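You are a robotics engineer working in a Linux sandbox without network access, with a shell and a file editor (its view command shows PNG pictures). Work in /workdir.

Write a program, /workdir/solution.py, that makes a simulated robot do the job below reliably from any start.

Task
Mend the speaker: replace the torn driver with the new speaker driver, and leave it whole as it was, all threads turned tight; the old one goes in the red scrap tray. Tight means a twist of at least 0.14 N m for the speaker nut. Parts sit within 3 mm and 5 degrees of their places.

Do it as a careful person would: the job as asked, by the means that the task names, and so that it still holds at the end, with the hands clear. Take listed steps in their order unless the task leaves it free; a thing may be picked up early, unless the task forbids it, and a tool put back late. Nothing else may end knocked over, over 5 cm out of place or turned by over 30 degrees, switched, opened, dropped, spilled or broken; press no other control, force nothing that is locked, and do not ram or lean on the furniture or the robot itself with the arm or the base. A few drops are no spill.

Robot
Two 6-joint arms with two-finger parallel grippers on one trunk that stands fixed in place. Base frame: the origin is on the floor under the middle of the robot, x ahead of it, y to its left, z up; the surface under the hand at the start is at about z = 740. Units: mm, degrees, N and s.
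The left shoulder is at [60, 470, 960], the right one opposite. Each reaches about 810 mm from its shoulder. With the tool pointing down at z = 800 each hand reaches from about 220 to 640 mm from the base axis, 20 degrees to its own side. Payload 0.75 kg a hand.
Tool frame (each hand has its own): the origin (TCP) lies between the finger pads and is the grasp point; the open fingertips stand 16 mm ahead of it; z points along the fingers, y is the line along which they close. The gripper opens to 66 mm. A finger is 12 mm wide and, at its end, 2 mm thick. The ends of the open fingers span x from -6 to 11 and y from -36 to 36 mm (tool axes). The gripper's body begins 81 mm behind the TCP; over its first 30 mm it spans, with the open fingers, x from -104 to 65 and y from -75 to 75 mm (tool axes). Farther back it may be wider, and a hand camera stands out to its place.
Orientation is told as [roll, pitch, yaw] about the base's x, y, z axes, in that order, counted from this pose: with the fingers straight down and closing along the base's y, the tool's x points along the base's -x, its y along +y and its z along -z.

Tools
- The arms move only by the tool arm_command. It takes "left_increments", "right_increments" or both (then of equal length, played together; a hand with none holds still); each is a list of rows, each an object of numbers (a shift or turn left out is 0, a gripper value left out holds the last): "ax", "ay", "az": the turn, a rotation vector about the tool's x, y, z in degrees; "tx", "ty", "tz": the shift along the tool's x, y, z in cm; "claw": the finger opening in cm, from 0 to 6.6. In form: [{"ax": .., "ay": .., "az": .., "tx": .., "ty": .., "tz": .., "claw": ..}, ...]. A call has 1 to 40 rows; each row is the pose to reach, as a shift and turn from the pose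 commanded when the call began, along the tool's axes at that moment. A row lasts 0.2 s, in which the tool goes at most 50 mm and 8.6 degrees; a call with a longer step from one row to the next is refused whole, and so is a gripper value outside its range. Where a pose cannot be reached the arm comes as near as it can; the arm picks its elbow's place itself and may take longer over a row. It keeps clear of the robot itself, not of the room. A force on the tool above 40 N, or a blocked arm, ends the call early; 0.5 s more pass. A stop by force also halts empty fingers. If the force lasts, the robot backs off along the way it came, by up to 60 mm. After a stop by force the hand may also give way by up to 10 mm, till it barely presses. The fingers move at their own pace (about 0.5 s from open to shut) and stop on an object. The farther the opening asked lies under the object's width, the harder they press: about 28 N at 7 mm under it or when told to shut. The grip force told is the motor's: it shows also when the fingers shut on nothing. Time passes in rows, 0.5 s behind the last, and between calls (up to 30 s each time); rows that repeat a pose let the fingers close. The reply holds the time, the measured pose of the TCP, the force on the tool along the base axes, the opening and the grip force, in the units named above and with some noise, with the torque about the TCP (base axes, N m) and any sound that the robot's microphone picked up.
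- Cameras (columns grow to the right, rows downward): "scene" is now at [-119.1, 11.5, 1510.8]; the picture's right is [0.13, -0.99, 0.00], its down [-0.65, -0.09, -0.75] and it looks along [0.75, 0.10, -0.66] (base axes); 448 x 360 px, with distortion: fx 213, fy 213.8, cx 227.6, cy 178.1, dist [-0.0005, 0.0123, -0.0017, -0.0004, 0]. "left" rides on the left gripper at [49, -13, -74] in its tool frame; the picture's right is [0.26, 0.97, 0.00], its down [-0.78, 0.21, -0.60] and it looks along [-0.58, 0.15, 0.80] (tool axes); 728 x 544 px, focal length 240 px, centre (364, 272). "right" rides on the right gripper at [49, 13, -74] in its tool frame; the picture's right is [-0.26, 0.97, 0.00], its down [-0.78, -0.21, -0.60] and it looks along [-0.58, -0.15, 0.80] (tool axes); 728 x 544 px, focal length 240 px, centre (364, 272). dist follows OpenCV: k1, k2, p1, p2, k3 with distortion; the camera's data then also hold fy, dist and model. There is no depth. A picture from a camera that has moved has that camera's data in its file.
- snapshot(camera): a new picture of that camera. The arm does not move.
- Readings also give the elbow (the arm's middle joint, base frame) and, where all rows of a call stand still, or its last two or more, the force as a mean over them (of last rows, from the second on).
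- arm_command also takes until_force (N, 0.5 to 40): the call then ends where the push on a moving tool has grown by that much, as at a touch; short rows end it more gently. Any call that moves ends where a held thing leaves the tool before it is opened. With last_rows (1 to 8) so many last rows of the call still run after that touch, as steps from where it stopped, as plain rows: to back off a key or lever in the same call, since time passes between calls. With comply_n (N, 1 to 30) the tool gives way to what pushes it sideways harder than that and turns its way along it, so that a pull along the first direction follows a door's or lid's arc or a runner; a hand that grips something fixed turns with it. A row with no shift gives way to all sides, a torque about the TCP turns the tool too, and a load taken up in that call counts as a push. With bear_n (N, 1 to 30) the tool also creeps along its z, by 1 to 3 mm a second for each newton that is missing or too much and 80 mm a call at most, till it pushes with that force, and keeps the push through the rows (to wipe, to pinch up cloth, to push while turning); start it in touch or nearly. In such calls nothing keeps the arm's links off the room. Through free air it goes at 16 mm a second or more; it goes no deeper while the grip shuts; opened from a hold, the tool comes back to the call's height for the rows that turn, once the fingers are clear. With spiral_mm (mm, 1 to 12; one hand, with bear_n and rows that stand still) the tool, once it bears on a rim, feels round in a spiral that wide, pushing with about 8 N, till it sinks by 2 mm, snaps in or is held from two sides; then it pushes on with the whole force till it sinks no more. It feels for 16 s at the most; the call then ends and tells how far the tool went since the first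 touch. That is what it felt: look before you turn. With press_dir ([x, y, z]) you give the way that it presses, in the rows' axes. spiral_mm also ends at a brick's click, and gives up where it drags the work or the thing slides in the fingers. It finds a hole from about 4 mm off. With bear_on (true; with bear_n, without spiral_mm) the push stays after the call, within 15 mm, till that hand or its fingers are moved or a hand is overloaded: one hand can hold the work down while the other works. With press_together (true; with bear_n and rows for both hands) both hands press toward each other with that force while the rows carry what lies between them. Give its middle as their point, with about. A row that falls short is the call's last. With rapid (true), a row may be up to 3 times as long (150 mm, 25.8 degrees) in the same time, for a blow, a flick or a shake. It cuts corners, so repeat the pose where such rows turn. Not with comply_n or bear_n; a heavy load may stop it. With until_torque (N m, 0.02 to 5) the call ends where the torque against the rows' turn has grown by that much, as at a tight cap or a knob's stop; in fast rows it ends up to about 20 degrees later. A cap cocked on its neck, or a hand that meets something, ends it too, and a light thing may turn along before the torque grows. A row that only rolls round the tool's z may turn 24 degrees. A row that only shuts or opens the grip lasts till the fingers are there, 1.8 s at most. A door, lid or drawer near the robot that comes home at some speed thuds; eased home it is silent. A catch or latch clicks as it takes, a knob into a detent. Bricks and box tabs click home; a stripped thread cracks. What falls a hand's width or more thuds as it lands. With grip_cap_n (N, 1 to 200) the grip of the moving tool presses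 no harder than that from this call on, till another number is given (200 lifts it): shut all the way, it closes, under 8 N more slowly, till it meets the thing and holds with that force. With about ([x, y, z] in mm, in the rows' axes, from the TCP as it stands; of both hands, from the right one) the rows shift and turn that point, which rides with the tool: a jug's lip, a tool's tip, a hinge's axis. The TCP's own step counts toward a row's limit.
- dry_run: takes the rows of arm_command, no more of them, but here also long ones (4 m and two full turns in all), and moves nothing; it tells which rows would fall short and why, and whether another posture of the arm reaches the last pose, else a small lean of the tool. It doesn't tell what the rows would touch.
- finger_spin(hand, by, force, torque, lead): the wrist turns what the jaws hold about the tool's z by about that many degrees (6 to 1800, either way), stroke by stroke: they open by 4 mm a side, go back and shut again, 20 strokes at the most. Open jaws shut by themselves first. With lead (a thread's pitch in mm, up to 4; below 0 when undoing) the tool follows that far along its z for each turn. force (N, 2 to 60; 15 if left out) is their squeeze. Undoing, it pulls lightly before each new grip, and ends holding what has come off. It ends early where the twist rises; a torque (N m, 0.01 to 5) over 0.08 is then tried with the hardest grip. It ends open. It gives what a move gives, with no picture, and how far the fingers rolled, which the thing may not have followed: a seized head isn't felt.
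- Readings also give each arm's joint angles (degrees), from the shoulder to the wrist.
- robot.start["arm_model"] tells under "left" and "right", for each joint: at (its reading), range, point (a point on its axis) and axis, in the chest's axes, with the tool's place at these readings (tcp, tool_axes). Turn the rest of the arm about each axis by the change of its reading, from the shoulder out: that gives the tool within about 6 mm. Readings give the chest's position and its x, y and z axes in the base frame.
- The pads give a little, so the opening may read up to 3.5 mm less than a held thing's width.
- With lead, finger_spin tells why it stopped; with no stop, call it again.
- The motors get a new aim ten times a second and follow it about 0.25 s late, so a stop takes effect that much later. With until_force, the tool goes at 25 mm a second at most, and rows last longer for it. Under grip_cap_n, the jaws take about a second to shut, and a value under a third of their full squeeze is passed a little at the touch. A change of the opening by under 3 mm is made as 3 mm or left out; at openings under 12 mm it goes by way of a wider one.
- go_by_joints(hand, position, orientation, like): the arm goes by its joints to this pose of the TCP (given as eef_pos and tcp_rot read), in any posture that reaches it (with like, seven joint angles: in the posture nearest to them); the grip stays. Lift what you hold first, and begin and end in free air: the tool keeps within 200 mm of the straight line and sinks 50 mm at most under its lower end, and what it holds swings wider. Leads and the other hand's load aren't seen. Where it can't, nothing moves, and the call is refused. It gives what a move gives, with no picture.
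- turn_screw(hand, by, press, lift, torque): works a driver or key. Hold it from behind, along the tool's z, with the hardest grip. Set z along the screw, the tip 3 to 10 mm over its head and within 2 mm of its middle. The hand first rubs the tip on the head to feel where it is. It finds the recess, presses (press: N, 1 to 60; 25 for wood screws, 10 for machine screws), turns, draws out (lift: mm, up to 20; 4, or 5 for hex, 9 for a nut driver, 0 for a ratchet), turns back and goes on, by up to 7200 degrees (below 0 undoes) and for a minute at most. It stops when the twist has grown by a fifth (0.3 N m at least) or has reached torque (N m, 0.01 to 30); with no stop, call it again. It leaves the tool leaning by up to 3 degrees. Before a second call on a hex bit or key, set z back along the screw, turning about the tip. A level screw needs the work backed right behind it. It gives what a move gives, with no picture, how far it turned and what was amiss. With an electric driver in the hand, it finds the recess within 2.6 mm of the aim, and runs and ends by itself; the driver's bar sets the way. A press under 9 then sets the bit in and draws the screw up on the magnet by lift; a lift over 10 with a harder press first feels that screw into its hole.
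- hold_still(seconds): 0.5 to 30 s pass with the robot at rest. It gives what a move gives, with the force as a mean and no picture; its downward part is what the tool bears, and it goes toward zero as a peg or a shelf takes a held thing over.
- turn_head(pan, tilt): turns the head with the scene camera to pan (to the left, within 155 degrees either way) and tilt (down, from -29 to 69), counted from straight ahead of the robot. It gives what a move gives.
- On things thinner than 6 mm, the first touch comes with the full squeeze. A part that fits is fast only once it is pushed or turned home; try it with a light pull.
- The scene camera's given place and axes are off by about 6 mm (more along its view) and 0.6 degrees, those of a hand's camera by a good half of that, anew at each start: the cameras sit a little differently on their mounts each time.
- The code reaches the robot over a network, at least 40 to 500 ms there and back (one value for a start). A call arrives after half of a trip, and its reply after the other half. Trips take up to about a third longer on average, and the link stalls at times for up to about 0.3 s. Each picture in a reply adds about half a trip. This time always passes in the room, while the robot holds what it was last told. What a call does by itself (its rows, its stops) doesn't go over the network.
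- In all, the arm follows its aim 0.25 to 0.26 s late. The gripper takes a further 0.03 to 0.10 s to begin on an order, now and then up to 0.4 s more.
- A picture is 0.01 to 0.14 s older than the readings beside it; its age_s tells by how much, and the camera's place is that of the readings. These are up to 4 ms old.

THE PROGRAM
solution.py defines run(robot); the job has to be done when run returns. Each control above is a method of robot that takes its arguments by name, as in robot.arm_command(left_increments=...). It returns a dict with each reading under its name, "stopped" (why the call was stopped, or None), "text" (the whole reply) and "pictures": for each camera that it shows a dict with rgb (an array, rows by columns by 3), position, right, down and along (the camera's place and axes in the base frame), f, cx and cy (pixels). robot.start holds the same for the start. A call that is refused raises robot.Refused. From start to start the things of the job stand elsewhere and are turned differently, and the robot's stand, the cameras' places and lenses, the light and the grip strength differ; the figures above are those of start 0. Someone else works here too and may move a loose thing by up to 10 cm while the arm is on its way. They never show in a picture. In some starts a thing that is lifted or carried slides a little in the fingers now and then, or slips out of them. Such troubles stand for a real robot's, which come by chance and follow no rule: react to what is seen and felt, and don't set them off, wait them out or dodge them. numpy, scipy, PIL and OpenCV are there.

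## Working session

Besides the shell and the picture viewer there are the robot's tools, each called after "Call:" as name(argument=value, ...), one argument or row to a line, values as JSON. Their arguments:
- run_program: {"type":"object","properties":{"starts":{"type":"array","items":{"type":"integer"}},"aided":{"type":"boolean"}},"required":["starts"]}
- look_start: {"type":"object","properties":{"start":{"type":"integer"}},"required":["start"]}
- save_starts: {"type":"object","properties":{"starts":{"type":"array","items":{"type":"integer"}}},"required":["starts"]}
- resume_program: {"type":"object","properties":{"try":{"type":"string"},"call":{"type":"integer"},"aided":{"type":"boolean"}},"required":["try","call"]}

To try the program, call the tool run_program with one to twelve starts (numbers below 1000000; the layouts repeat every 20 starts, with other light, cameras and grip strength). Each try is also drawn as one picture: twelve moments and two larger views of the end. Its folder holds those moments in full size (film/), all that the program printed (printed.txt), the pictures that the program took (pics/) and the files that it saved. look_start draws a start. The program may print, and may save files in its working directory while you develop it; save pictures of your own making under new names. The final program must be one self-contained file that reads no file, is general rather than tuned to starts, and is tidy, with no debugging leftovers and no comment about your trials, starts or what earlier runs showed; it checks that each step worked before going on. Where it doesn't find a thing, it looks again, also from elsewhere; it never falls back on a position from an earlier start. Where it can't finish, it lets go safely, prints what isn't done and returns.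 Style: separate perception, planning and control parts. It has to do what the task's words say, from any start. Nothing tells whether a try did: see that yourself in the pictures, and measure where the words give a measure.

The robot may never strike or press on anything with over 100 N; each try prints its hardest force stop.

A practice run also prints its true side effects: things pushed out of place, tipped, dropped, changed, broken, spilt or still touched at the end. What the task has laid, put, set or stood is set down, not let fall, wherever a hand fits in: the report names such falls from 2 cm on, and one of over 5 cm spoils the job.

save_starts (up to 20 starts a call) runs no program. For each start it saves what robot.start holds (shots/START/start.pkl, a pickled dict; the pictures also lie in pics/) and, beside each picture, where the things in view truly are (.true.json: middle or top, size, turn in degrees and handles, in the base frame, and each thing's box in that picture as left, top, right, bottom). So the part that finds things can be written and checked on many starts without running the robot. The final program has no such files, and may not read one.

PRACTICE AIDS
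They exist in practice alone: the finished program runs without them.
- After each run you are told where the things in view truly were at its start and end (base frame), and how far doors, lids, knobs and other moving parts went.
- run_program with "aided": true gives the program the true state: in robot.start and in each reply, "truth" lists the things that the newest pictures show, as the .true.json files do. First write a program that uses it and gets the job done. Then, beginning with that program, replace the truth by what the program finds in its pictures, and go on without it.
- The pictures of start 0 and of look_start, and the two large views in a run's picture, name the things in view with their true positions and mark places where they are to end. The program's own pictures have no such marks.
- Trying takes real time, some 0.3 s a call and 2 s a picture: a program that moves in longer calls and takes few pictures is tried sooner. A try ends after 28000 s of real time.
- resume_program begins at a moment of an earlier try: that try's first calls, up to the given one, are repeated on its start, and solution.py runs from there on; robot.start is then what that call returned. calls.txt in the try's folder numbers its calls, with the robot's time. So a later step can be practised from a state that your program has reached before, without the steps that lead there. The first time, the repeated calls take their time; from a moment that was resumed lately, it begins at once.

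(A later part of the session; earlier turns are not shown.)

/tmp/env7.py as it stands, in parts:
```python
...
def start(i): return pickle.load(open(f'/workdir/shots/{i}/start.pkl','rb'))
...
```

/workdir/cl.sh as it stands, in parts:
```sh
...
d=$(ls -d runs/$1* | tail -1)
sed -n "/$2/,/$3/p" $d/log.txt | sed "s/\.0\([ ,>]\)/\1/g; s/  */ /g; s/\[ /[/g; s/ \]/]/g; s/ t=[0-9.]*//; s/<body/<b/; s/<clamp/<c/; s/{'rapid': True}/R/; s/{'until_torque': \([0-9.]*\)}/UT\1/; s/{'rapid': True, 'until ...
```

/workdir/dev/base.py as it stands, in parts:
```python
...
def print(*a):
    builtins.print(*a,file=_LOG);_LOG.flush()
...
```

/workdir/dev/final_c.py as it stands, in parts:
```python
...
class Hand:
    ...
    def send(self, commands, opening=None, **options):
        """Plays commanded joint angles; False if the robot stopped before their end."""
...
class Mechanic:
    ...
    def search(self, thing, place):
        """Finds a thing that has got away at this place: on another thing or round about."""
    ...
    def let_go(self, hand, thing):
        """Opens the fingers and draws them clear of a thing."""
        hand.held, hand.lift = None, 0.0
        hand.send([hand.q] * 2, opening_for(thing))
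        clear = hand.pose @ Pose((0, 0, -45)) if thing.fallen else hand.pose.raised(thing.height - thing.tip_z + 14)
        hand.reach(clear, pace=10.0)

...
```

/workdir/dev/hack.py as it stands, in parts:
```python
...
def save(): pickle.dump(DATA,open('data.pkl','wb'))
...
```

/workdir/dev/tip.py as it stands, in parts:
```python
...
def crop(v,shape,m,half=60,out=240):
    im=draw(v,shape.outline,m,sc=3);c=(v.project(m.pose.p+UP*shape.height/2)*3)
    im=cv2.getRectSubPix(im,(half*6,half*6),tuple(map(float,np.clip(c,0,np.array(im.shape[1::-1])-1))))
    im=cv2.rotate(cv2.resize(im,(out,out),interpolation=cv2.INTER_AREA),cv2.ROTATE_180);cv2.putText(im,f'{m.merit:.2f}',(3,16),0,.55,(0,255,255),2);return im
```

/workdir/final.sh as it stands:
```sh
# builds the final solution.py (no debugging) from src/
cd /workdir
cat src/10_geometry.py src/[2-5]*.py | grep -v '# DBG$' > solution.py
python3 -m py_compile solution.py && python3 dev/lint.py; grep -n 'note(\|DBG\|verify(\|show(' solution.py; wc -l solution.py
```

```bash
cd /workdir && sed -n 222,312p src/44_mechanic.py
```

```text
            self.survey.loosen(self.kit.anchor(thing), 1.5)
            self.kit.set_seated(thing, False)
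        else:
            thing.pose, thing.fallen = None, bool(thing.swing)
        hand.lift = thing.weight
        hand.glide(hand.within_reach(start.raised(rise)), 4.0)
        if hand.pose.p[2] < start.p[2] + rise / 2:
            raise Trouble(f"the {thing.name} did not come up")

    def pick(self, carry):
        hand, thing = carry.hand, carry.thing
        self.hover(hand, thing, carry.grip)
        self.close_on(hand, thing, carry.grip)
        hand.hold = hand.hold @ Pose.level((0, 0, 0), -carry.spin)
        self.take_up(hand, 14.0 if thing.pose else 26.0)

    def put(self, hand, target, swung=None):
        """Sets the held thing down at a target; one that is swung there ends in its next shape at that other pose."""
        thing = hand.held
        self.travel(hand, (target @ hand.hold.inverse()).raised(hand.leeway))
        self.sight.inspect(hand, self.sight.view(hand))
        goal = target @ hand.hold.inverse()
        hand.reach(goal.raised(max(target.p[2] + FINGERTIP - goal.p[2], 0.0) - 4), pace=4.0)
        hand.bear(-1.5)
        if swung:
            thing.shape = thing.then
            self.survey.place(thing, swung, 15.0)
        else:
            self.survey.place(thing, Pose.level([*(hand.pose @ hand.hold).p[:2], target.p[2]], target.yaw), 2.0, hand)
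        self.let_go(hand, thing)

    def shift(self, hand, thing, target):
        """Takes a thing to a target with this hand."""
        if hand.held is not thing:
            self.pick(plan_carry(self.kit, hand, thing, target))
        self.put(hand, target)

    def hand_on(self, thing, taker, near, footprints=()):
        """Puts a thing on a free place near a point, where the taker can pick it up."""
        plan = plan_handing(self.bench, self.hands, thing, taker, near, footprints)
        if plan is None:
            raise Hemmed(thing)
        self.shift(plan[0], thing, plan[1])

    def stand_up(self, thing):
        """Brings a tipped thing back onto its foot, swing by swing; moves it first where there is no room for one."""
        self.lay_down()
        for _ in range(7):
            plan = plan_swing(self.bench, self.hands, thing)
            if plan:
                carry, place = plan
                self.pick(carry)
                self.put(carry.hand, carry.target, place)
                self.locate(thing)
            else:
                self.hand_on(thing, self.nearest(thing.pose.p), thing.pose.p[:2])
            if not thing.swing:
                return
        raise Trouble(f"the {thing.name} could not be stood up")

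    def fetch(self, hand, thing, target, into_speaker=False):
        """Gets a thing into a hand, gripped so that it can go to a target; first moves it within reach if need be."""
        if thing not in (hand.held, hand.partner.held) and self.kit.where(thing) is None:
            self.locate(thing)
        if thing.swing:
            self.stand_up(thing)
        if hand.held is thing:
            return
        if hand.partner.held is thing or plan_carry(self.kit, hand, thing, target, into_speaker) is None:
            self.hand_on(thing, hand, RELAY_PLACE)
        carry = plan_carry(self.kit, hand, thing, target, into_speaker)
        if carry is None:
            raise Hemmed(thing)
        self.pick(carry)

    def free_hands(self):
        """After a trouble, eases both hands off whatever they touch; loose things stay in the fingers."""
        for hand in self.hands:
            if hand.held and hand.held.seated:
                hand.held = None
            hand.lift = hand.held.weight if hand.held else 0.0
            clear = 105 if hand.held is None else 20 if hand.held is self.kit.speaker else STUD_TOP + 8
            if hand.pose.p[2] - hand.hang(hand.pose) < BOARD + clear:
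                opening = hand.opening + 16 if hand.opening > 8 else 13.0      # shut fingers may stand inside a part
                hand.send([hand.q + hand.sag(hand.q)] * 2, None if hand.held else opening)
                hand.move(hand.within_reach(hand.pose.raised(30)), pace=15.0)

    def lay_down(self, footprints=()):
        """Puts whatever the hands hold on free places nearby."""
        for hand in self.hands:
            if hand.held:
```

```bash
cd /workdir && cat > solution.py <<'EOF'
def run(robot):
    print(robot.start["stopped"], robot.start["text"][:700])
EOF
```

```text
(no output)
```

Call:
resume_program(
  try="053_start241",
  call=217,
)

```text
start 241: the program ran to its end; ended at 628 s after 0 calls; force stops 0; side effects: none; picture: runs/055_start241/film.png
truly, at the start (base frame, mm): speaker body middle [492.0, 384.0, 789.0], turned -72.0 degrees; speaker driver middle [509.0, 171.0, 763.0], turned 33.0 degrees; speaker grille middle [492.0, 384.0, 817.0], turned -72.0 degrees; red scrap tray top [565.0, -197.0, 744.0], turned -117.0 degrees; work board middle [543.0, 226.0, 745.0], turned -91.0 degrees; speaker leaflet middle [716.0, 223.0, 883.0], turned -91.0 degrees; scrap tray middle [565.0, -197.0, 750.0], turned -117.0 degrees
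truly, at the end (base frame, mm): speaker body middle [344.0, 94.0, 789.0], turned -85.0 degrees; speaker driver middle [342.0, 121.0, 798.0], turned -85.0 degrees; speaker driver middle [509.0, 171.0, 763.0], turned 33.0 degrees; driver clamp middle [389.0, 341.0, 754.0], turned -180.0 degrees; speaker nut middle [290.0, 250.0, 756.0], turned -104.0 degrees; speaker nut middle [294.0, -40.0, 756.0], turned -25.0 degrees; speaker grille middle [460.0, 250.0, 771.0], turned -180.0 degrees; torn driver middle [346.0, 67.0, 798.0], turned -85.0 degrees; red scrap tray top [565.0, -197.0, 744.0], turned -117.0 degrees; work board middle [543.0, 226.0, 745.0], turned -91.0 degrees; speaker leaflet middle [716.0, 223.0, 883.0], turned -91.0 degrees; scrap tray middle [565.0, -197.0, 750.0], turned -117.0 degrees
None time: 627.6
left_eef_pos: [389.4, 338.8, 766.8]
left_tcp_rot: [-0.9, 1.1, 1.2]
left_force: [-0.5, -0.4, -1.0]
left_ft_torque: [-0.07, -0.04, 0.01]
left_grip_width: 62.0
left_grasp_force: 0.0
left_joint angles: [21.0, 24.6, 0.0, 119.1, 2.1, 37.1, 20.6]
left_elbow: [227.0, 406.2, 1208.1]
right_eef_pos: [343.6, -471.0, 1002.3]
right_tcp_rot: [-0.2, -2.4, -0.6]
right_force: [0.5, 1.2, -0.1]
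right_ft_torque: [0.03, 0.0, -0.01]
right_grip_width: 65.8
right_grasp_force: 0.0
right_joint angles: [0.0, -14.6, 0.0, 116.8, -0.3, 75.5, 0.6]
right_elbow: [42.1, -470.0, 1264.8]
left joints allow a turn about the tool's z of: [190.0, -150.0]
chest position: [-0.0, 0.1, 960.1]
chest axes: [[1.0, 0.0, 0.0], [
```

```bash
cd /workdir && cp dev/final_c.py solution.py
```

```text
(no output)
```

```bash
cd /workdir && sed -n 326,385p runs/054_start241/log.txt | sed 's/\.0\([ ,>]\)/\1/g; s/  */ /g; s/lag=\[[^]]*\]//; s/T=\[[^]]*\]//; s/ t=[0-9.]*//; s/<nut[^>]*>//g; s/<grille[^>]*>//; s/<clamp[^>]*>//; s/<body/<b/' | cut -c1-190; sed -n '/def close_on/,/def let_go/p' src/44_mechanic.py; sed -n '/def lower_astride/,/def close_on/p' src/44_mechanic.py
```

```text
 r #224 n=13 p=[352.9 25.8 876.9] q6=-38  F=[-4.7 -7.6 1.1]  w=65.8 g=0.1 <b 345 91 789 y-87 t0> <driver 347 64 798 y-87 t0>
SEE 35 r speaker n=202 share=0.90 shape 0 step [ 6.1 -0.2 2.4 0.2 -0.5 -0.3] surprise 3
 at [346.6 88. 750. ] 93.2 off [-1. -0.1 -0. 1.1 1.4 -1.3] err [ 1.6 -3. ] 0.2
 r #226 n=3 p=[351.7 59.8 827.3] q6=-36  F=[-4.7 -8.4 1.4]  w=55.8 g=0.1 <b 345 91 789 y-87 t0> <driver 347 64 798 y-87 t0>
SEE 36 r speaker n=199 share=0.86 shape 0 step [ 0.3 0.1 1.3 0.1 -0.3 -0. ] surprise 1
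 at [346.3 88. 750. ] 93.2 off [-1. 0. -0.1 1.3 1.5 -1.4] err [ 1.3 -3. ] 0.2
 r #228 n=20 p=[352.8 58.7 823.5] q6=-36  F=[-0.9 0.2 -0.8]  w=55.8 g=0 <b 345 91 789 y-87 t0> <driver 347 64 798 y-87 t0>
 settle [-5. 3.5 12.5 1. -0.3 0.8]
 r #229 n=21 p=[347.6 60.2 833.5] q6=-36  F=[-3.4 -4.8 -1.1]  w=55.8 g=0.1 <b 345 91 789 y-87 t0> <driver 347 64 798 y-87 t0>
 settle [ 0.2 2. 2.5 0.3 -0.4 0.1]
 r #230 n=19 p=[348.1 62.1 835.7] q6=-36  F=[ 0.4 -0.1 -1. ]  w=55.8 g=0.1 <b 345 91 789 y-87 t0> <driver 347 64 798 y-87 t0>
 settle [-0.3 0.1 0.3 -0.2 0.2 -0.1]
 r #231 n=22 p=[349.7 61.9 819.3] q6=-37  F=[ 2.9 4.4 -0.1]  w=55.8 g=0 <b 345 91 789 y-87 t0> <driver 347 64 798 y-87 t0>
 settle [-1.9 0.3 1.1 -0.1 0.2 0.3]
 r #232 n=2 p=[348.6 62.5 820.4] q6=-37  F=[ 0.9 2.6 -0.3]  w=44.8 g=33.5 <b 348 92 791 y-87 t4> <driver 350 65 800 y-86 t3>
 r #233 n=2 p=[347.8 61.5 821. ] q6=-37  F=[-2.4 -2.9 -0.2]  w=55.8 g=0.1 <b 345 91 789 y-87 t0> <driver 347 64 798 y-86 t0>
 r #234 n=3 p=[347.1 60.4 839.2] q6=-36  F=[ 0. 0. -1.9]  w=55.8 g=0.1 <b 345 91 789 y-87 t0> <driver 347 64 798 y-86 t0>
TROUBLE the fingers did not get the torn driver 
 r #235 n=2 p=[346.5 59.7 840. ] q6=-36  F=[-2.6 -2.5 -0.6]  w=65.8 g=0.1 <b 345 91 789 y-87 t0> <driver 347 64 798 y-86 t0>
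 r #236 n=3 p=[347. 58.2 866.2] q6=-35  F=[ 0.7 0.4 -2.8]  w=65.8 g=0.2 <b 345 91 789 y-87 t0> <driver 347 64 798 y-86 t0>
 r #237 n=15 p=[ 501. -235.3 910.7] q6=1  F=[ 5.5 3.4 -1.1]  w=65.8 g=0 <b 345 91 789 y-87 t0> <driver 347 64 798 y-86 t0>
SEE 37 r scrap tray n=98 share=0.91 shape 0 step [ 1. 0.7 -5.4 0.1 0.4 -0.1] surprise 3
 at [ 566. -201.3 740. ] 63.2 off [-1. 0. -0.3 1.2 1.5 -1.4] err [ 1. -4.3] 0.2
 r #239 n=14 p=[348.1 28.7 881.8] q6=-38  F=[-4.3 -8. -0.1]  w=65.8 g=0 <b 345 91 789 y-87 t0> <driver 347 64 798 y-86 t0>
SEE 38 r speaker n=192 share=0.89 shape 0 step [ 0.6 0.5 0.9 0.3 0. -0.3] surprise 1
 at [347.1 88.2 750. ] 93 off [-1. 0. -0.2 1.1 1.5 -1.4] err [ 2.1 -2.8] 0.0
 r #241 n=3 p=[348.4 65.1 836.8] q6=-36  F=[-5. -8.9 0.2]  w=55.8 g=0 <b 345 91 789 y-87 t0> <driver 347 64 798 y-86 t0>
SEE 39 r speaker n=188 share=0.81 shape 0 step [-0.1 0.2 1. -0.1 0. 0.1] surprise 1
 at [347.3 88.6 750. ] 93.2 off [-1. 0.2 -0.3 1.2 1.5 -1.5] err [ 2.3 -2.4] 0.2
 r #243 n=19 p=[349.7 63. 834.3] q6=-36  F=[0. 0.2 0.2]  w=55.8 g=0 <b 345 91 789 y-87 t0> <driver 347 64 798 y-86 t0>
 settle [-1. -0.2 1.7 -0.1 0.1 0.2]
 r #244 n=19 p=[348.7 62.5 835.6] q6=-36  F=[ 0.7 0.2 -0.8]  w=55.8 g=0.1 <b 345 91 789 y-87 t0> <driver 347 64 798 y-86 t0>
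 settle [ 0. 0.3 0.4 0. 0. -0.1]
 r #245 n=22 p=[349.6 65.7 823. ] q6=-37  F=[ 2.6 5.9 -0.2]  w=55.8 g=0.1 <b 345 91 789 y-87 t0> <driver 347 64 798 y-86 t0>
 settle [-0.9 -2.9 -2.6 -0.4 0.1 -0.1]
 r #246 n=20 p=[348.8 60.9 819. ] q6=-36  F=[-3.3 -5.4 -1.3]  w=55.8 g=0.1 <b 345 91 789 y-87 t0> <driver 347 64 798 y-86 t0>
 settle [-0.1 1.9 1.4 0.5 -0.1 0. ]
 r #247 n=2 p=[349.3 61.3 819.3] q6=-37  F=[2.9 4.6 0.8]  w=44.8 g=32.3 <b 344 92 790 y-87 t2> <driver 345 65 799 y-86 t2>
 r #248 n=2 p=[349.8 61.2 819.3] q6=-37  F=[-0.4 -0.6 0. ]  w=55.8 g=0 <b 345 92 789 y-87 t0> <driver 347 65 798 y-86 t0>
 r #249 n=3 p=[348.8 58.7 836.7] q6=-36  F=[ 0.5 0.3 -2.4]  w=55.8 g=0 <b 345 92 789 y-87 t0> <driver 347 65 798 y-86 t0>
TROUBLE the fingers did not get the torn driver 
 r #250 n=2 p=[347.4 57.5 833.6] q6=-36  F=[ 1.7 1.7 -2. ]  w=65.8 g=0.1 <b 345 92 789 y-87 t0> <driver 347 65 798 y-86 t0>
 r #251 n=3 p=[345.9 54.7 860.3] q6=-35  F=[ 0.9 0.1 -4. ]  w=65.8 g=0.1 <b 345 92 789 y-87 t0> <driver 347 65 798 y-86 t0>
 r #252 n=16 p=[ 502. -234.2 915. ] q6=0  F=[ 6.4 4.2 -1.2]  w=65.8 g=0 <b 345 92 789 y-87 t0> <driver 347 65 798 y-86 t0>
SEE 40 r scrap tray n=98 share=0.90 shape 0 step [ 1.7 0.9 -5.6 0.1 0.4 0.1] surprise 3
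 at [ 566.9 -201.1 740. ] 63.4 off [-1. 0.2 -0.5 1.1 1.5 -1.6] err [ 1.9 -4.1] 0.4
 r #254 n=14 p=[353.7 30.4 884.4] q6=-38  F=[-3.8 -6. -0.4]  w=65.8 g=0 <b 345 92 789 y-87 t0> <driver 347 65 798 y-86 t0>
SEE 41 r speaker n=203 share=0.89 shape 0 step [ 0.6 0.7 0.6 0.2 -0. 0.1] surprise 0
 at [347.9 88.9 750. ] 93.3 off [-1. 0.2 -0.5 1.1 1.6 -1.6] err [ 2.9 -3.1] 0.3
 r #256 n=3 p=[351.8 60.7 834.1] q6=-36  F=[-4.7 -8. -0.4]  w=55.8 g=0 <b 345 92 789 y-87 t0> <driver 347 65 798 y-86 t0>
SEE 42 r speaker n=203 share=0.86 shape 0 step [-0.1 0.3 0.7 -0. -0.2 0.1] surprise 1
 at [347.7 88.9 750. ] 93.4 off [-1. 0.2 -0.5 1.2 1.6 -1.7] err [ 2.7 -3.1] 0.4
 r #258 n=19 p=[352.6 62.8 837.4] q6=-36  F=[-0.8 0.1 -1.3]  w=55.8 g=0 <b 345 92 789 y-87 t0> <driver 347 65 798 y-86 t0>
 settle [-3.4 0.3 -1.4 -0.3 0.3 0.5]
 r #259 n=19 p=[349.1 64.1 832.6] q6=-36  F=[ 5.2 8.2 -0.4]  w=55.8 g=0.1 <b 345 92 789 y-87 t0> <driver 347 65 798 y-86 t0>
 settle [ 0.1 -0.9 3.4 0.1 -0.1 0.1]
 r #260 n=19 p=[349.4 63.5 837.4] q6=-37  F=[1.8 4.4 0.3]  w=55.8 g=0.2 <b 345 92 789 y-87 t0> <driver 347 65 798 y-86 t0>
 settle [-0.2 -0.4 -1.4 0. -0.2 -0.3]
 r #261 n=23 p=[348.9 62.3 821.6] q6=-36  F=[ 0.1 0.5 -0.5]  w=55.8 g=0 <b 345 92 789 y-87 t0> <driver 347 65 798 y-86 t0>
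 settle [ 0.3 0.8 -1.3 0.1 0.2 -0. ]
    def close_on(self, hand, thing, grip):
        """Lowers the hovering hand and shuts the fingers on a thing."""
        place, depth = self.kit.where(thing), thing.brim - thing.tip_z
        if thing.brim < thing.height:
            hand.settle((place @ grip).raised(depth + 8))
        if depth > 12:      # no quivering till the fingertips are past the brim
            astride = (place @ grip).raised(depth - 13)
            hand.reach(astride, pace=6.0)
            note("    ASTRIDE", astride.step_to(hand.pose).round(1), (hand.pose.local(astride.p)).round(1))  # DBG
            if hand.pose.p[2] > astride.p[2] + 8:
                raise Trouble(f"a finger has come down on the {thing.name}")
        hand.settle(place @ grip, 2.5, 5.0)
        hand.grip(0)
        if not -5 < hand.opening - thing.width < 3:
            self.let_go(hand, thing)
            raise Slipped(thing, place) if thing.perch else Trouble(f"the fingers did not get the {thing.name}")
        hand.held, hand.hold = thing, gripped_pose(thing, hand.pose.inverse() @ place)

    def let_go(self, hand, thing):
```

```bash
cd /workdir && sed -n 5,24p src/22_parts.py; grep -n "tip_z" src/*.py | cut -c1-200; sed -n '/def scrap_torn/,/def align/p' src/48_repair.py; python3 - <<'EOF'
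import re,glob
rows=[]
for f in sorted(glob.glob('/workdir/runs/05[0-4]*/log.txt')):
    L=open(f).read().split('==== STEP 9 ')
    if len(L)<2: continue
    seg=L[1].split('==== STEP 10')[0].split('\n')
    out=[];prev=None;last=None
    for l in seg:
        m=re.search(r'settle \[(.*)\]',l)
        if m: last=[float(x) for x in m.group(1).split()]
        m=re.search(r' ([lr]) #\d+ .* n=2 p=\[(.*?)\].* w=([\d.]+) g=([\d.]+)',l)
        if m and float(m.group(4))>10 and last:
            z=float(m.group(2).split()[2]); out.append(f"{m.group(1)} z={z} low={last[2]} w={m.group(3)}"); last=None
    print(f.split('/')[3],' | '.join(out))
EOF
```

```text
# =============================================================================

TABLE, BOARD = 740.0, 750.0
TRAY_FLOOR = 4.0
SEAM = 46.0              # heights over the speaker's foot: where the grille meets the body,
DECK = 51.0              # the deck with the wells,
PLATE_SEAT = 61.0        # the underside of the clamp plate,
NUT_SEAT = 70.0          # its top,
STUD_TOP = 79.0          # and the tips of the studs
GRILLE_HEIGHT, PLATE_HEIGHT, DRIVER_HEIGHT, NUT_HEIGHT = 42.0, 9.0, 26.0, 12.0
FLANGE = 16.3            # where a driver's magnet ends and its flange begins
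DRIVER_SEAT = PLATE_SEAT - DRIVER_HEIGHT
WELL_X, STUD_X = 27.0, 70.0
DOT_PITCH = 3.55         # of the holes in the grille's top
THREAD, PITCH = 5.0, 0.8  # how far a nut rises till it is free, and with each turn

SOLID, DARK, TEAL, BRIGHT, BRASS, BROWN, RED = range(7)


class Outline:
src/22_parts.py:173:    def __init__(self, outline, size, tip_z=0.0, swing=0.0, then=None, veer=0.0):
src/22_parts.py:174:        self.outline, self.tip_z = outline, tip_z
src/30_plan.py:140:    return tool_pose(UP * thing.tip_z, spin, lean) @ Pose((-aside, 0, -FINGERTIP))
src/30_plan.py:152:    return [(x, 0, z) for x in (0, 35, -35, 65, -65) for z in (0, 8) if thing.tip_z + z < thing.height - 7]
src/44_mechanic.py:194:        place, depth = self.kit.where(thing), thing.brim - thing.tip_z
src/44_mechanic.py:214:        clear = hand.pose @ Pose((0, 0, -45)) if thing.fallen else hand.pose.raised(thing.height - thing.tip_z + 14)
src/48_repair.py:544:        top = (speaker.pose @ carry.grip).raised(speaker.height - speaker.tip_z)
    def scrap_torn(self):
        kit, hand = self.kit, self.right
        if not hand.held:
            self.locate(kit.tray, TABLE)
        self.fetch(hand, kit.torn, kit.tray.pose.raised(TRAY_FLOOR))
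        self.survey.loosen(kit.tray, 2.0)
        self.travel(hand, kit.tray.pose.raised(TRAY_FLOOR + 90) @ hand.hold.inverse())
        self.check(hand, kit.tray)
        self.put(hand, kit.tray.pose.raised(TRAY_FLOOR))
        hand.move(hand.within_reach(hand.pose.raised(45)), opening=OPEN)
        self.check(hand, kit.torn)
        if np.linalg.norm((kit.torn.pose.p - kit.tray.pose.p)[:2]) > 25:
            raise Trouble("the torn driver does not lie in the tray")

    def align(self, part, rise):
050_start214 
050_start216 
051_start214 r z=820.8 low=-0.5 w=39.3
051_start216 r z=820.2 low=0.4 w=39.1 | r z=827.7 low=-1.3 w=38.9
052_start218 r z=819.7 low=0.6 w=39.1
052_start219 r z=821.9 low=-1.8 w=39.1
052_start220 r z=821.6 low=-1.0 w=39.2
052_start221 r z=820.2 low=1.3 w=39.0
052_start222 r z=819.4 low=1.4 w=38.9
052_start223 r z=820.4 low=1.5 w=44.5 | r z=821.1 low=-0.5 w=39.1
052_start224 r z=819.4 low=1.3 w=39.1
052_start225 r z=821.6 low=1.5 w=39.1
052_start226 r z=819.6 low=0.7 w=39.3
052_start227 r z=819.7 low=1.4 w=39.1
052_start228 r z=820.8 low=-0.3 w=39.1
052_start229 r z=820.0 low=1.4 w=39.2
054_start237 r z=821.3 low=0.4 w=39.1
054_start241 r z=820.4 low=1.1 w=44.8 | r z=819.3 low=1.4 w=44.8 | r z=821.8 low=-1.3 w=39.0
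```

```bash
cd /workdir && grep -n "Shape(" src/*.py | cut -c1-220; sed -n 166,182p src/22_parts.py; sed -n 136,142p src/30_plan.py; grep -n "^FINGERTIP\|FINGERTIP.*=" src/[1-4]*.py | head -3; grep -h "left the tool" runs/05[0-4]*/log.txt | grep -c "^  r"
```

```text
src/22_parts.py:189:    return Shape(outline, np.abs(outline.points).max(axis=0) * [2, 2, 1], *handling, **more)
src/22_parts.py:202:    upright = Shape(outline, size, 18.5)
src/22_parts.py:205:    return [upright, side, Shape(flipped, size, 1.5, 90.0, side)]
src/22_parts.py:209:    upright, body = Shape(NUT, (22, 22, NUT_HEIGHT), 2.0), prism(BRASS, 0.4, NUT_HEIGHT - 0.4, 11.0)
src/22_parts.py:216:    upright = Shape(GRILLE, size, 10.0)
src/22_parts.py:219:    return [upright, Shape(GRILLE, size, 25.0, 90.0, end), side, end]
src/23_kit.py:26:        self.speaker = Thing("speaker", [Shape(CLOSED, (180, 56, SEAM + GRILLE_HEIGHT), 33.0)], 7.5)
src/23_kit.py:28:        self.plate = Thing("clamp plate", [Shape(PLATE, (166, 46, PLATE_HEIGHT), 1.5)], 0.5, (0, 0, PLATE_SEAT))
src/23_kit.py:32:        self.tray = Thing("scrap tray", [Shape(TRAY, (90, 100, 20.0))])

class Shape:
    """A way in which a thing can lie: its looks, its size and how far over its foot the fingertips hold it.

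    A tipped thing comes onto its next shape by a swing about its y axis.
    """

    def __init__(self, outline, size, tip_z=0.0, swing=0.0, then=None, veer=0.0):
        self.outline, self.tip_z = outline, tip_z
        self.swing, self.then, self.veer = swing, then, veer    # veer: how the next shape is turned against this one
        self.half, self.height = np.array(size[:2]) / 2, size[2]
        self.brim = self.height                                 # up to where it has its full width
        self.width, self.round = size[1], size[0] == size[1]
        self.period = 360.0 if isinstance(outline, Silhouette) else 180.0
        self.play = 0.0 if self.round else 6.0 if max(size) > 60 else 90.0     # how roughly a sweep tells its yaw
        self.solid = (Solid.drum(self.half[0], 0, self.height, 1.0) if self.round
                      else Solid.box(*self.half, 0, self.height, 1.0))

def grip_pose(thing, spin=0.0, lean=0.0):
    """The tool's pose in the frame of a thing that it grips."""
    aside = PAD * np.cos(np.radians(lean)) + 10 * np.sin(np.radians(lean))
    return tool_pose(UP * thing.tip_z, spin, lean) @ Pose((-aside, 0, -FINGERTIP))


src/30_plan.py:128:FINGERTIP = 16.0    # how far ahead of the TCP the fingers end
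src/44_mechanic.py:244:        hand.reach(goal.raised(max(target.p[2] + FINGERTIP - goal.p[2], 0.0) - 4), pace=4.0)
1
```

```bash
cd /workdir && python3 - <<'EOF'
p='src/44_mechanic.py'
s=open(p).read()
old="""target.yaw), 2.0, hand)
        self.let_go(hand, thing)
"""
new="""target.yaw), 2.0, hand)
        hand.send([hand.q] * 2)     # eases off, so that the opening fingers do not scrape along
        self.let_go(hand, thing)
"""
assert s.count(old)==1
open(p,'w').write(s.replace(old,new))
EOF
sh final.sh; diff dev/final_c.py solution.py; cp solution.py dev/final_d.py
```

```text
2750 solution.py
2052a2053
>         hand.send([hand.q] * 2)     # eases off, so that the opening fingers do not scrape along
```

Call:
run_program(
  starts=[242,243,244,245,246,247,248,249,250,251,261,257],
)

```text
start 242: the program ran to its end; ended at 1704 s after 605 calls; force stops 0; side effects: none; picture: runs/056_start242/film.png
truly, at the start (base frame, mm): speaker body middle [437.0, 280.0, 789.0], turned -131.0 degrees; speaker driver middle [553.0, 124.0, 763.0], turned -155.0 degrees; speaker grille middle [437.0, 280.0, 817.0], turned -131.0 degrees; red scrap tray top [547.0, -194.0, 744.0], turned -71.0 degrees; scrap tray middle [547.0, -194.0, 750.0], turned -71.0 degrees; work board middle [551.0, 243.0, 745.0], turned -93.0 degrees; speaker leaflet middle [724.0, 233.0, 883.0], turned -93.0 degrees
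truly, at the end (base frame, mm): speaker body middle [444.0, 283.0, 789.0], turned -128.0 degrees; speaker grille middle [444.0, 283.0, 817.0], turned -128.0 degrees; torn driver middle [550.0, -193.0, 757.0], turned -162.0 degrees; red scrap tray top [549.0, -193.0, 744.0], turned -70.0 degrees; work board middle [551.0, 242.0, 745.0], turned -93.0 degrees; scrap tray middle [549.0, -193.0, 750.0], turned -70.0 degrees
A nut is turned tight with 0.24 N m.
A nut is turned tight with 0.25 N m.
The speaker is mended and the torn driver lies in the scrap tray.

start 243: the program ran to its end; ended at 1666 s after 586 calls; force stops 0; side effects: none; picture: runs/056_start243/film.png
truly, at the start (base frame, mm): speaker body middle [476.0, 279.0, 789.0], turned -107.0 degrees; speaker driver middle [308.0, 161.0, 763.0], turned -125.0 degrees; speaker grille middle [476.0, 279.0, 817.0], turned -107.0 degrees; red scrap tray top [390.0, -284.0, 744.0], turned -111.0 degrees; work board middle [463.0, 148.0, 745.0], turned -92.0 degrees; speaker leaflet middle [637.0, 141.0, 883.0], turned -92.0 degrees; scrap tray middle [390.0, -284.0, 750.0], turned -111.0 degrees
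truly, at the end (base frame, mm): speaker body middle [483.0, 279.0, 789.0], turned -105.0 degrees; speaker grille middle [483.0, 279.0, 817.0], turned -105.0 degrees; torn driver middle [392.0, -284.0, 757.0], turned -140.0 degrees; red scrap tray top [391.0, -283.0, 744.0], turned -111.0 degrees; scrap tray middle [391.0, -283.0, 750.0], turned -111.0 degrees; work board middle [464.0, 148.0, 745.0], turned -92.0 degrees
While screwing the second nut on, the nut was not where it had been.
A nut is turned tight with 0.21 N m.
A nut is turned tight with 0.22 N m.
The speaker is mended and the torn driver lies in the scrap tray.

start 244: the program ran to its end; ended at 1844 s after 622 calls; force stops 0; side effects: none; picture: runs/056_start244/film.png
truly, at the start (base frame, mm): speaker body middle [422.0, 102.0, 789.0], turned -120.0 degrees; speaker driver middle [393.0, -66.0, 763.0], turned -46.0 degrees; speaker grille middle [422.0, 102.0, 817.0], turned -120.0 degrees; red scrap tray top [398.0, -292.0, 744.0], turned -86.0 degrees; scrap tray middle [398.0, -292.0, 750.0], turned -86.0 degrees; work board middle [452.0, 130.0, 745.0], turned -91.0 degrees; speaker leaflet middle [626.0, 128.0, 883.0], turned -91.0 degrees
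truly, at the end (base frame, mm): speaker body middle [424.0, 100.0, 789.0], turned -120.0 degrees; speaker grille middle [424.0, 100.0, 817.0], turned -120.0 degrees; torn driver middle [403.0, -291.0, 757.0], turned -146.0 degrees; red scrap tray top [402.0, -290.0, 744.0], turned -86.0 degrees; scrap tray middle [402.0, -290.0, 750.0], turned -86.0 degrees
While taking the grille off, the grille slipped out of the fingers.
While taking the clamp plate off, the clamp plate slipped out of the fingers.
A nut is turned tight with 0.24 N m.
A nut is turned tight with 0.22 N m.
The speaker is mended and the torn driver lies in the scrap tray.

start 245: the program ran to its end; ended at 1755 s after 572 calls; force stops 0; side effects: none; picture: runs/056_start245/film.png
truly, at the start (base frame, mm): speaker body middle [462.0, 209.0, 789.0], turned -113.0 degrees; speaker driver middle [336.0, 98.0, 763.0], turned 37.0 degrees; speaker grille middle [462.0, 209.0, 817.0], turned -113.0 degrees; red scrap tray top [452.0, -304.0, 744.0], turned -117.0 degrees; work board middle [479.0, 125.0, 745.0], turned -89.0 degrees; scrap tray middle [452.0, -304.0, 750.0], turned -117.0 degrees; speaker leaflet middle [652.0, 128.0, 883.0], turned -89.0 degrees
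truly, at the end (base frame, mm): speaker body middle [463.0, 204.0, 789.0], turned -112.0 degrees; speaker grille middle [463.0, 204.0, 817.0], turned -112.0 degrees; torn driver middle [454.0, -304.0, 757.0], turned -147.0 degrees; red scrap tray top [455.0, -303.0, 744.0], turned -117.0 degrees; scrap tray middle [455.0, -303.0, 750.0], turned -117.0 degrees; work board middle [479.0, 125.0, 745.0], turned -89.0 degrees
A nut is turned tight with 0.24 N m.
A nut is turned tight with 0.26 N m.
The speaker is mended and the torn driver lies in the scrap tray.

start 246: the program ran to its end; ended at 1605 s after 587 calls; force stops 0; side effects: none; picture: runs/056_start246/film.png
truly, at the start (base frame, mm): speaker body middle [428.0, 383.0, 789.0], turned -137.0 degrees; speaker driver middle [392.0, 137.0, 763.0], turned 125.0 degrees; speaker grille middle [428.0, 383.0, 817.0], turned -137.0 degrees; red scrap tray top [444.0, -163.0, 744.0], turned -95.0 degrees; scrap tray middle [444.0, -163.0, 750.0], turned -95.0 degrees; work board middle [448.0, 240.0, 745.0], turned -91.0 degrees; speaker leaflet middle [621.0, 236.0, 883.0], turned -91.0 degrees
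truly, at the end (base frame, mm): speaker body middle [431.0, 388.0, 789.0], turned -135.0 degrees; speaker grille middle [431.0, 388.0, 817.0], turned -135.0 degrees; torn driver middle [442.0, -164.0, 757.0], turned -151.0 degrees; red scrap tray top [444.0, -163.0, 744.0], turned -95.0 degrees; work board middle [448.0, 240.0, 745.0], turned -91.0 degrees; speaker leaflet middle [622.0, 236.0, 883.0], turned -91.0 degrees; scrap tray middle [444.0, -163.0, 750.0], turned -95.0 degrees
While fitting the clamp plate, the clamp plate slipped out of the fingers.
A nut is turned tight with 0.22 N m.
A nut is turned tight with 0.23 N m.
The speaker is mended and the torn driver lies in the scrap tray.

start 247: the program ran to its end; ended at 1695 s after 582 calls; force stops 0; side effects: none; picture: runs/056_start247/film.png
truly, at the start (base frame, mm): speaker body middle [521.0, -102.0, 789.0], turned -87.0 degrees; speaker driver middle [445.0, 188.0, 763.0], turned 90.0 degrees; speaker grille middle [521.0, -102.0, 817.0], turned -87.0 degrees; red scrap tray top [450.0, -361.0, 744.0], turned -98.0 degrees; work board middle [527.0, 99.0, 745.0], turned -89.0 degrees; scrap tray middle [450.0, -361.0, 750.0], turned -98.0 degrees; speaker leaflet middle [701.0, 103.0, 883.0], turned -89.0 degrees
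truly, at the end (base frame, mm): speaker body middle [519.0, -93.0, 789.0], turned -86.0 degrees; speaker grille middle [519.0, -93.0, 817.0], turned -86.0 degrees; torn driver middle [452.0, -361.0, 757.0], turned -156.0 degrees; red scrap tray top [451.0, -361.0, 744.0], turned -98.0 degrees; scrap tray middle [451.0, -361.0, 750.0], turned -98.0 degrees
While bringing the speaker within reach of both hands, the right hand was stopped.
While screwing the second nut on, the nut was not where it had been.
A nut is turned tight with 0.22 N m.
A nut is turned tight with 0.21 N m.
The speaker is mended and the torn driver lies in the scrap tray.

start 248: the program ran to its end; ended at 1638 s after 594 calls; force stops 0; side effects: none; picture: runs/056_start248/film.png
truly, at the start (base frame, mm): speaker body middle [456.0, 229.0, 789.0], turned -72.0 degrees; speaker driver middle [430.0, 22.0, 763.0], turned -41.0 degrees; speaker grille middle [456.0, 229.0, 817.0], turned -72.0 degrees; red scrap tray top [427.0, -215.0, 744.0], turned -76.0 degrees; scrap tray middle [427.0, -215.0, 750.0], turned -76.0 degrees; work board middle [454.0, 206.0, 745.0], turned -88.0 degrees; speaker leaflet middle [627.0, 211.0, 883.0], turned -88.0 degrees
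truly, at the end (base frame, mm): speaker body middle [460.0, 234.0, 789.0], turned -72.0 degrees; speaker grille middle [460.0, 234.0, 817.0], turned -72.0 degrees; torn driver middle [431.0, -214.0, 757.0], turned -98.0 degrees; red scrap tray top [429.0, -213.0, 744.0], turned -76.0 degrees; scrap tray middle [429.0, -213.0, 750.0], turned -76.0 degrees; work board middle [454.0, 206.0, 745.0], turned -88.0 degrees; speaker leaflet middle [628.0, 211.0, 883.0], turned -88.0 degrees
While putting the torn driver in the scrap tray, the torn driver slipped out of the fingers.
While putting the torn driver in the scrap tray, the torn driver slipped out of the fingers.
A nut is turned tight with 0.23 N m.
A nut is turned tight with 0.24 N m.
The speaker is mended and the torn driver lies in the scrap tray.

start 249: the program ran to its end; ended at 1754 s after 562 calls; force stops 1, the hardest at 40 N; side effects: none; picture: runs/056_start249/film.png
truly, at the start (base frame, mm): speaker body middle [308.0, -23.0, 789.0], turned -100.0 degrees; speaker driver middle [451.0, 195.0, 763.0], turned 68.0 degrees; speaker grille middle [308.0, -23.0, 817.0], turned -100.0 degrees; red scrap tray top [404.0, -289.0, 744.0], turned -74.0 degrees; work board middle [468.0, 144.0, 745.0], turned -90.0 degrees; scrap tray middle [404.0, -289.0, 750.0], turned -74.0 degrees; speaker leaflet middle [641.0, 144.0, 883.0], turned -90.0 degrees
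truly, at the end (base frame, mm): speaker body middle [317.0, -26.0, 789.0], turned -102.0 degrees; speaker grille middle [317.0, -26.0, 817.0], turned -103.0 degrees; torn driver middle [409.0, -288.0, 757.0], turned -159.0 degrees; red scrap tray top [408.0, -287.0, 744.0], turned -74.0 degrees; scrap tray middle [408.0, -287.0, 750.0], turned -74.0 degrees; work board middle [468.0, 144.0, 745.0], turned -90.0 degrees
While bringing the speaker within reach of both hands, the left hand was stopped.
A nut is turned tight with 0.26 N m.
A nut is turned tight with 0.25 N m.
The speaker is mended and the torn driver lies in the scrap tray.

start 250: the program ran to its end; ended at 1631 s after 596 calls; force stops 0; side effects: none; picture: runs/056_start250/film.png
truly, at the start (base frame, mm): speaker body middle [410.0, 86.0, 789.0], turned -110.0 degrees; speaker driver middle [394.0, -73.0, 763.0], turned 132.0 degrees; speaker grille middle [410.0, 86.0, 817.0], turned -110.0 degrees; red scrap tray top [475.0, -382.0, 744.0], turned -80.0 degrees; work board middle [447.0, 18.0, 745.0], turned -90.0 degrees; scrap tray middle [475.0, -382.0, 750.0], turned -80.0 degrees; speaker leaflet middle [621.0, 19.0, 883.0], turned -90.0 degrees
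truly, at the end (base frame, mm): speaker body middle [406.0, 76.0, 789.0], turned -111.0 degrees; speaker grille middle [406.0, 76.0, 817.0], turned -111.0 degrees; torn driver middle [478.0, -383.0, 757.0], turned -139.0 degrees; red scrap tray top [479.0, -381.0, 744.0], turned -80.0 degrees; scrap tray middle [479.0, -381.0, 750.0], turned -80.0 degrees
A nut is turned tight with 0.23 N m.
A nut is turned tight with 0.25 N m.
The speaker is mended and the torn driver lies in the scrap tray.

start 251: the program ran to its end; ended at 1660 s after 620 calls; force stops 0; side effects: none; picture: runs/056_start251/film.png
truly, at the start (base frame, mm): speaker body middle [429.0, 184.0, 789.0], turned -58.0 degrees; speaker driver middle [598.0, 269.0, 763.0], turned 142.0 degrees; speaker grille middle [429.0, 184.0, 817.0], turned -58.0 degrees; red scrap tray top [544.0, -235.0, 744.0], turned -60.0 degrees; work board middle [585.0, 189.0, 745.0], turned -94.0 degrees; scrap tray middle [544.0, -235.0, 750.0], turned -60.0 degrees; speaker leaflet middle [758.0, 176.0, 883.0], turned -94.0 degrees
truly, at the end (base frame, mm): speaker body middle [437.0, 188.0, 789.0], turned -55.0 degrees; speaker grille middle [437.0, 188.0, 817.0], turned -55.0 degrees; torn driver middle [548.0, -234.0, 757.0], turned -148.0 degrees; red scrap tray top [544.0, -235.0, 744.0], turned -60.0 degrees; scrap tray middle [544.0, -235.0, 750.0], turned -60.0 degrees
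While screwing the first nut tight, a nut did not grow tight.
A nut is turned tight with 0.23 N m.
A nut is turned tight with 0.22 N m.
The speaker is mended and the torn driver lies in the scrap tray.

start 261: the program ran to its end; ended at 1596 s after 558 calls; force stops 0; side effects: none; picture: runs/056_start261/film.png
truly, at the start (base frame, mm): speaker body middle [492.0, 384.0, 789.0], turned -72.0 degrees; speaker driver middle [509.0, 171.0, 763.0], turned 33.0 degrees; speaker grille middle [492.0, 384.0, 817.0], turned -72.0 degrees; red scrap tray top [565.0, -197.0, 744.0], turned -117.0 degrees; work board middle [543.0, 226.0, 745.0], turned -91.0 degrees; scrap tray middle [565.0, -197.0, 750.0], turned -117.0 degrees
truly, at the end (base frame, mm): speaker body middle [492.0, 385.0, 789.0], turned -72.0 degrees; speaker grille middle [492.0, 385.0, 817.0], turned -72.0 degrees; torn driver middle [565.0, -196.0, 757.0], turned -154.0 degrees; red scrap tray top [567.0, -196.0, 744.0], turned -117.0 degrees; work board middle [543.0, 226.0, 745.0], turned -91.0 degrees; scrap tray middle [567.0, -196.0, 750.0], turned -117.0 degrees
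A nut is turned tight with 0.22 N m.
A nut is turned tight with 0.24 N m.
The speaker is mended and the torn driver lies in the scrap tray.

start 257: the program ran to its end; ended at 1890 s after 598 calls; force stops 0; side effects: none; picture: runs/056_start257/film.png
truly, at the start (base frame, mm): speaker body middle [507.0, 184.0, 789.0], turned -58.0 degrees; speaker driver middle [583.0, 17.0, 763.0], turned -85.0 degrees; speaker grille middle [507.0, 184.0, 817.0], turned -58.0 degrees; red scrap tray top [589.0, -324.0, 744.0], turned -87.0 degrees; work board middle [547.0, 97.0, 745.0], turned -86.0 degrees; scrap tray middle [589.0, -324.0, 750.0], turned -87.0 degrees
truly, at the end (base frame, mm): speaker body middle [520.0, 175.0, 789.0], turned -51.0 degrees; speaker grille middle [520.0, 175.0, 817.0], turned -51.0 degrees; torn driver middle [595.0, -323.0, 757.0], turned -177.0 degrees; red scrap tray top [595.0, -324.0, 744.0], turned -87.0 degrees; scrap tray middle [595.0, -324.0, 750.0], turned -87.0 degrees
A nut is turned tight with 0.22 N m.
A nut is turned tight with 0.24 N m.
The speaker is mended and the torn driver lies in the scrap tray.
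```

```bash
cd /workdir && cmp solution.py dev/final_d.py && cmp solution.py runs/056_start257/solution.py && echo "solution.py = tested build"; grep -n "open(\|pickle\|truth\|DBG\|np.load\|imread\|imwrite\|\.save(" solution.py | head; grep -n "^import\|^from" solution.py; grep -n -i "#.*\(start [0-9]\|trial\|earlier run\|batch\)" solution.py | head; sed -n 1,22p solution.py; python3 - <<'EOF'
from PIL import Image, ImageDraw
import glob
ds=sorted(glob.glob('/workdir/runs/056_start*'))
W=Image.new('RGB',(4*500,3*400))
for i,d in enumerate(ds):
    im=Image.open(sorted(glob.glob(d+'/film/*.png'))[-1]).convert('RGB')
    w,h=im.size
    im=im.crop((int(w*.15),int(h*.12),int(w*.9),int(h*.87))).resize((500,400),Image.LANCZOS)
    ImageDraw.Draw(im).text((6,6),d[-3:],fill=(255,255,0))
    W.paste(im,((i%4)*500,(i//4)*400))
W.save('/workdir/dev/ends056.png')
W=Image.new('RGB',(4*480,3*360))
for i,d in enumerate(ds):
    ps=sorted(glob.glob(d+'/pics/*_right.png'))
    im=Image.open(ps[-1]).convert('RGB').resize((480,360),Image.LANCZOS)
    ImageDraw.Draw(im).text((6,6),d[-3:],fill=(255,255,0))
    W.paste(im,((i%4)*480,(i//4)*360))
W.save('/workdir/dev/right056.png')
EOF
```

```text
solution.py = tested build
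5:import re
6:from itertools import product
8:import cv2
9:import numpy as np
10:from scipy.ndimage import distance_transform_edt
11:from scipy.optimize import least_squares
12:from scipy.spatial import ConvexHull
13:from scipy.spatial.transform import Rotation
"""Mend the speaker: open it, swap the torn driver for the new one and close it again.

Units are mm, degrees, N and s; places are in the robot's base frame.
"""
import re
from itertools import product

import cv2
import numpy as np
from scipy.ndimage import distance_transform_edt
from scipy.optimize import least_squares
from scipy.spatial import ConvexHull
from scipy.spatial.transform import Rotation

# =============================================================================
# Geometry
# =============================================================================

UP = np.array([0.0, 0.0, 1.0])
TOOL_DOWN = np.diag([-1.0, 1.0, -1.0])
```

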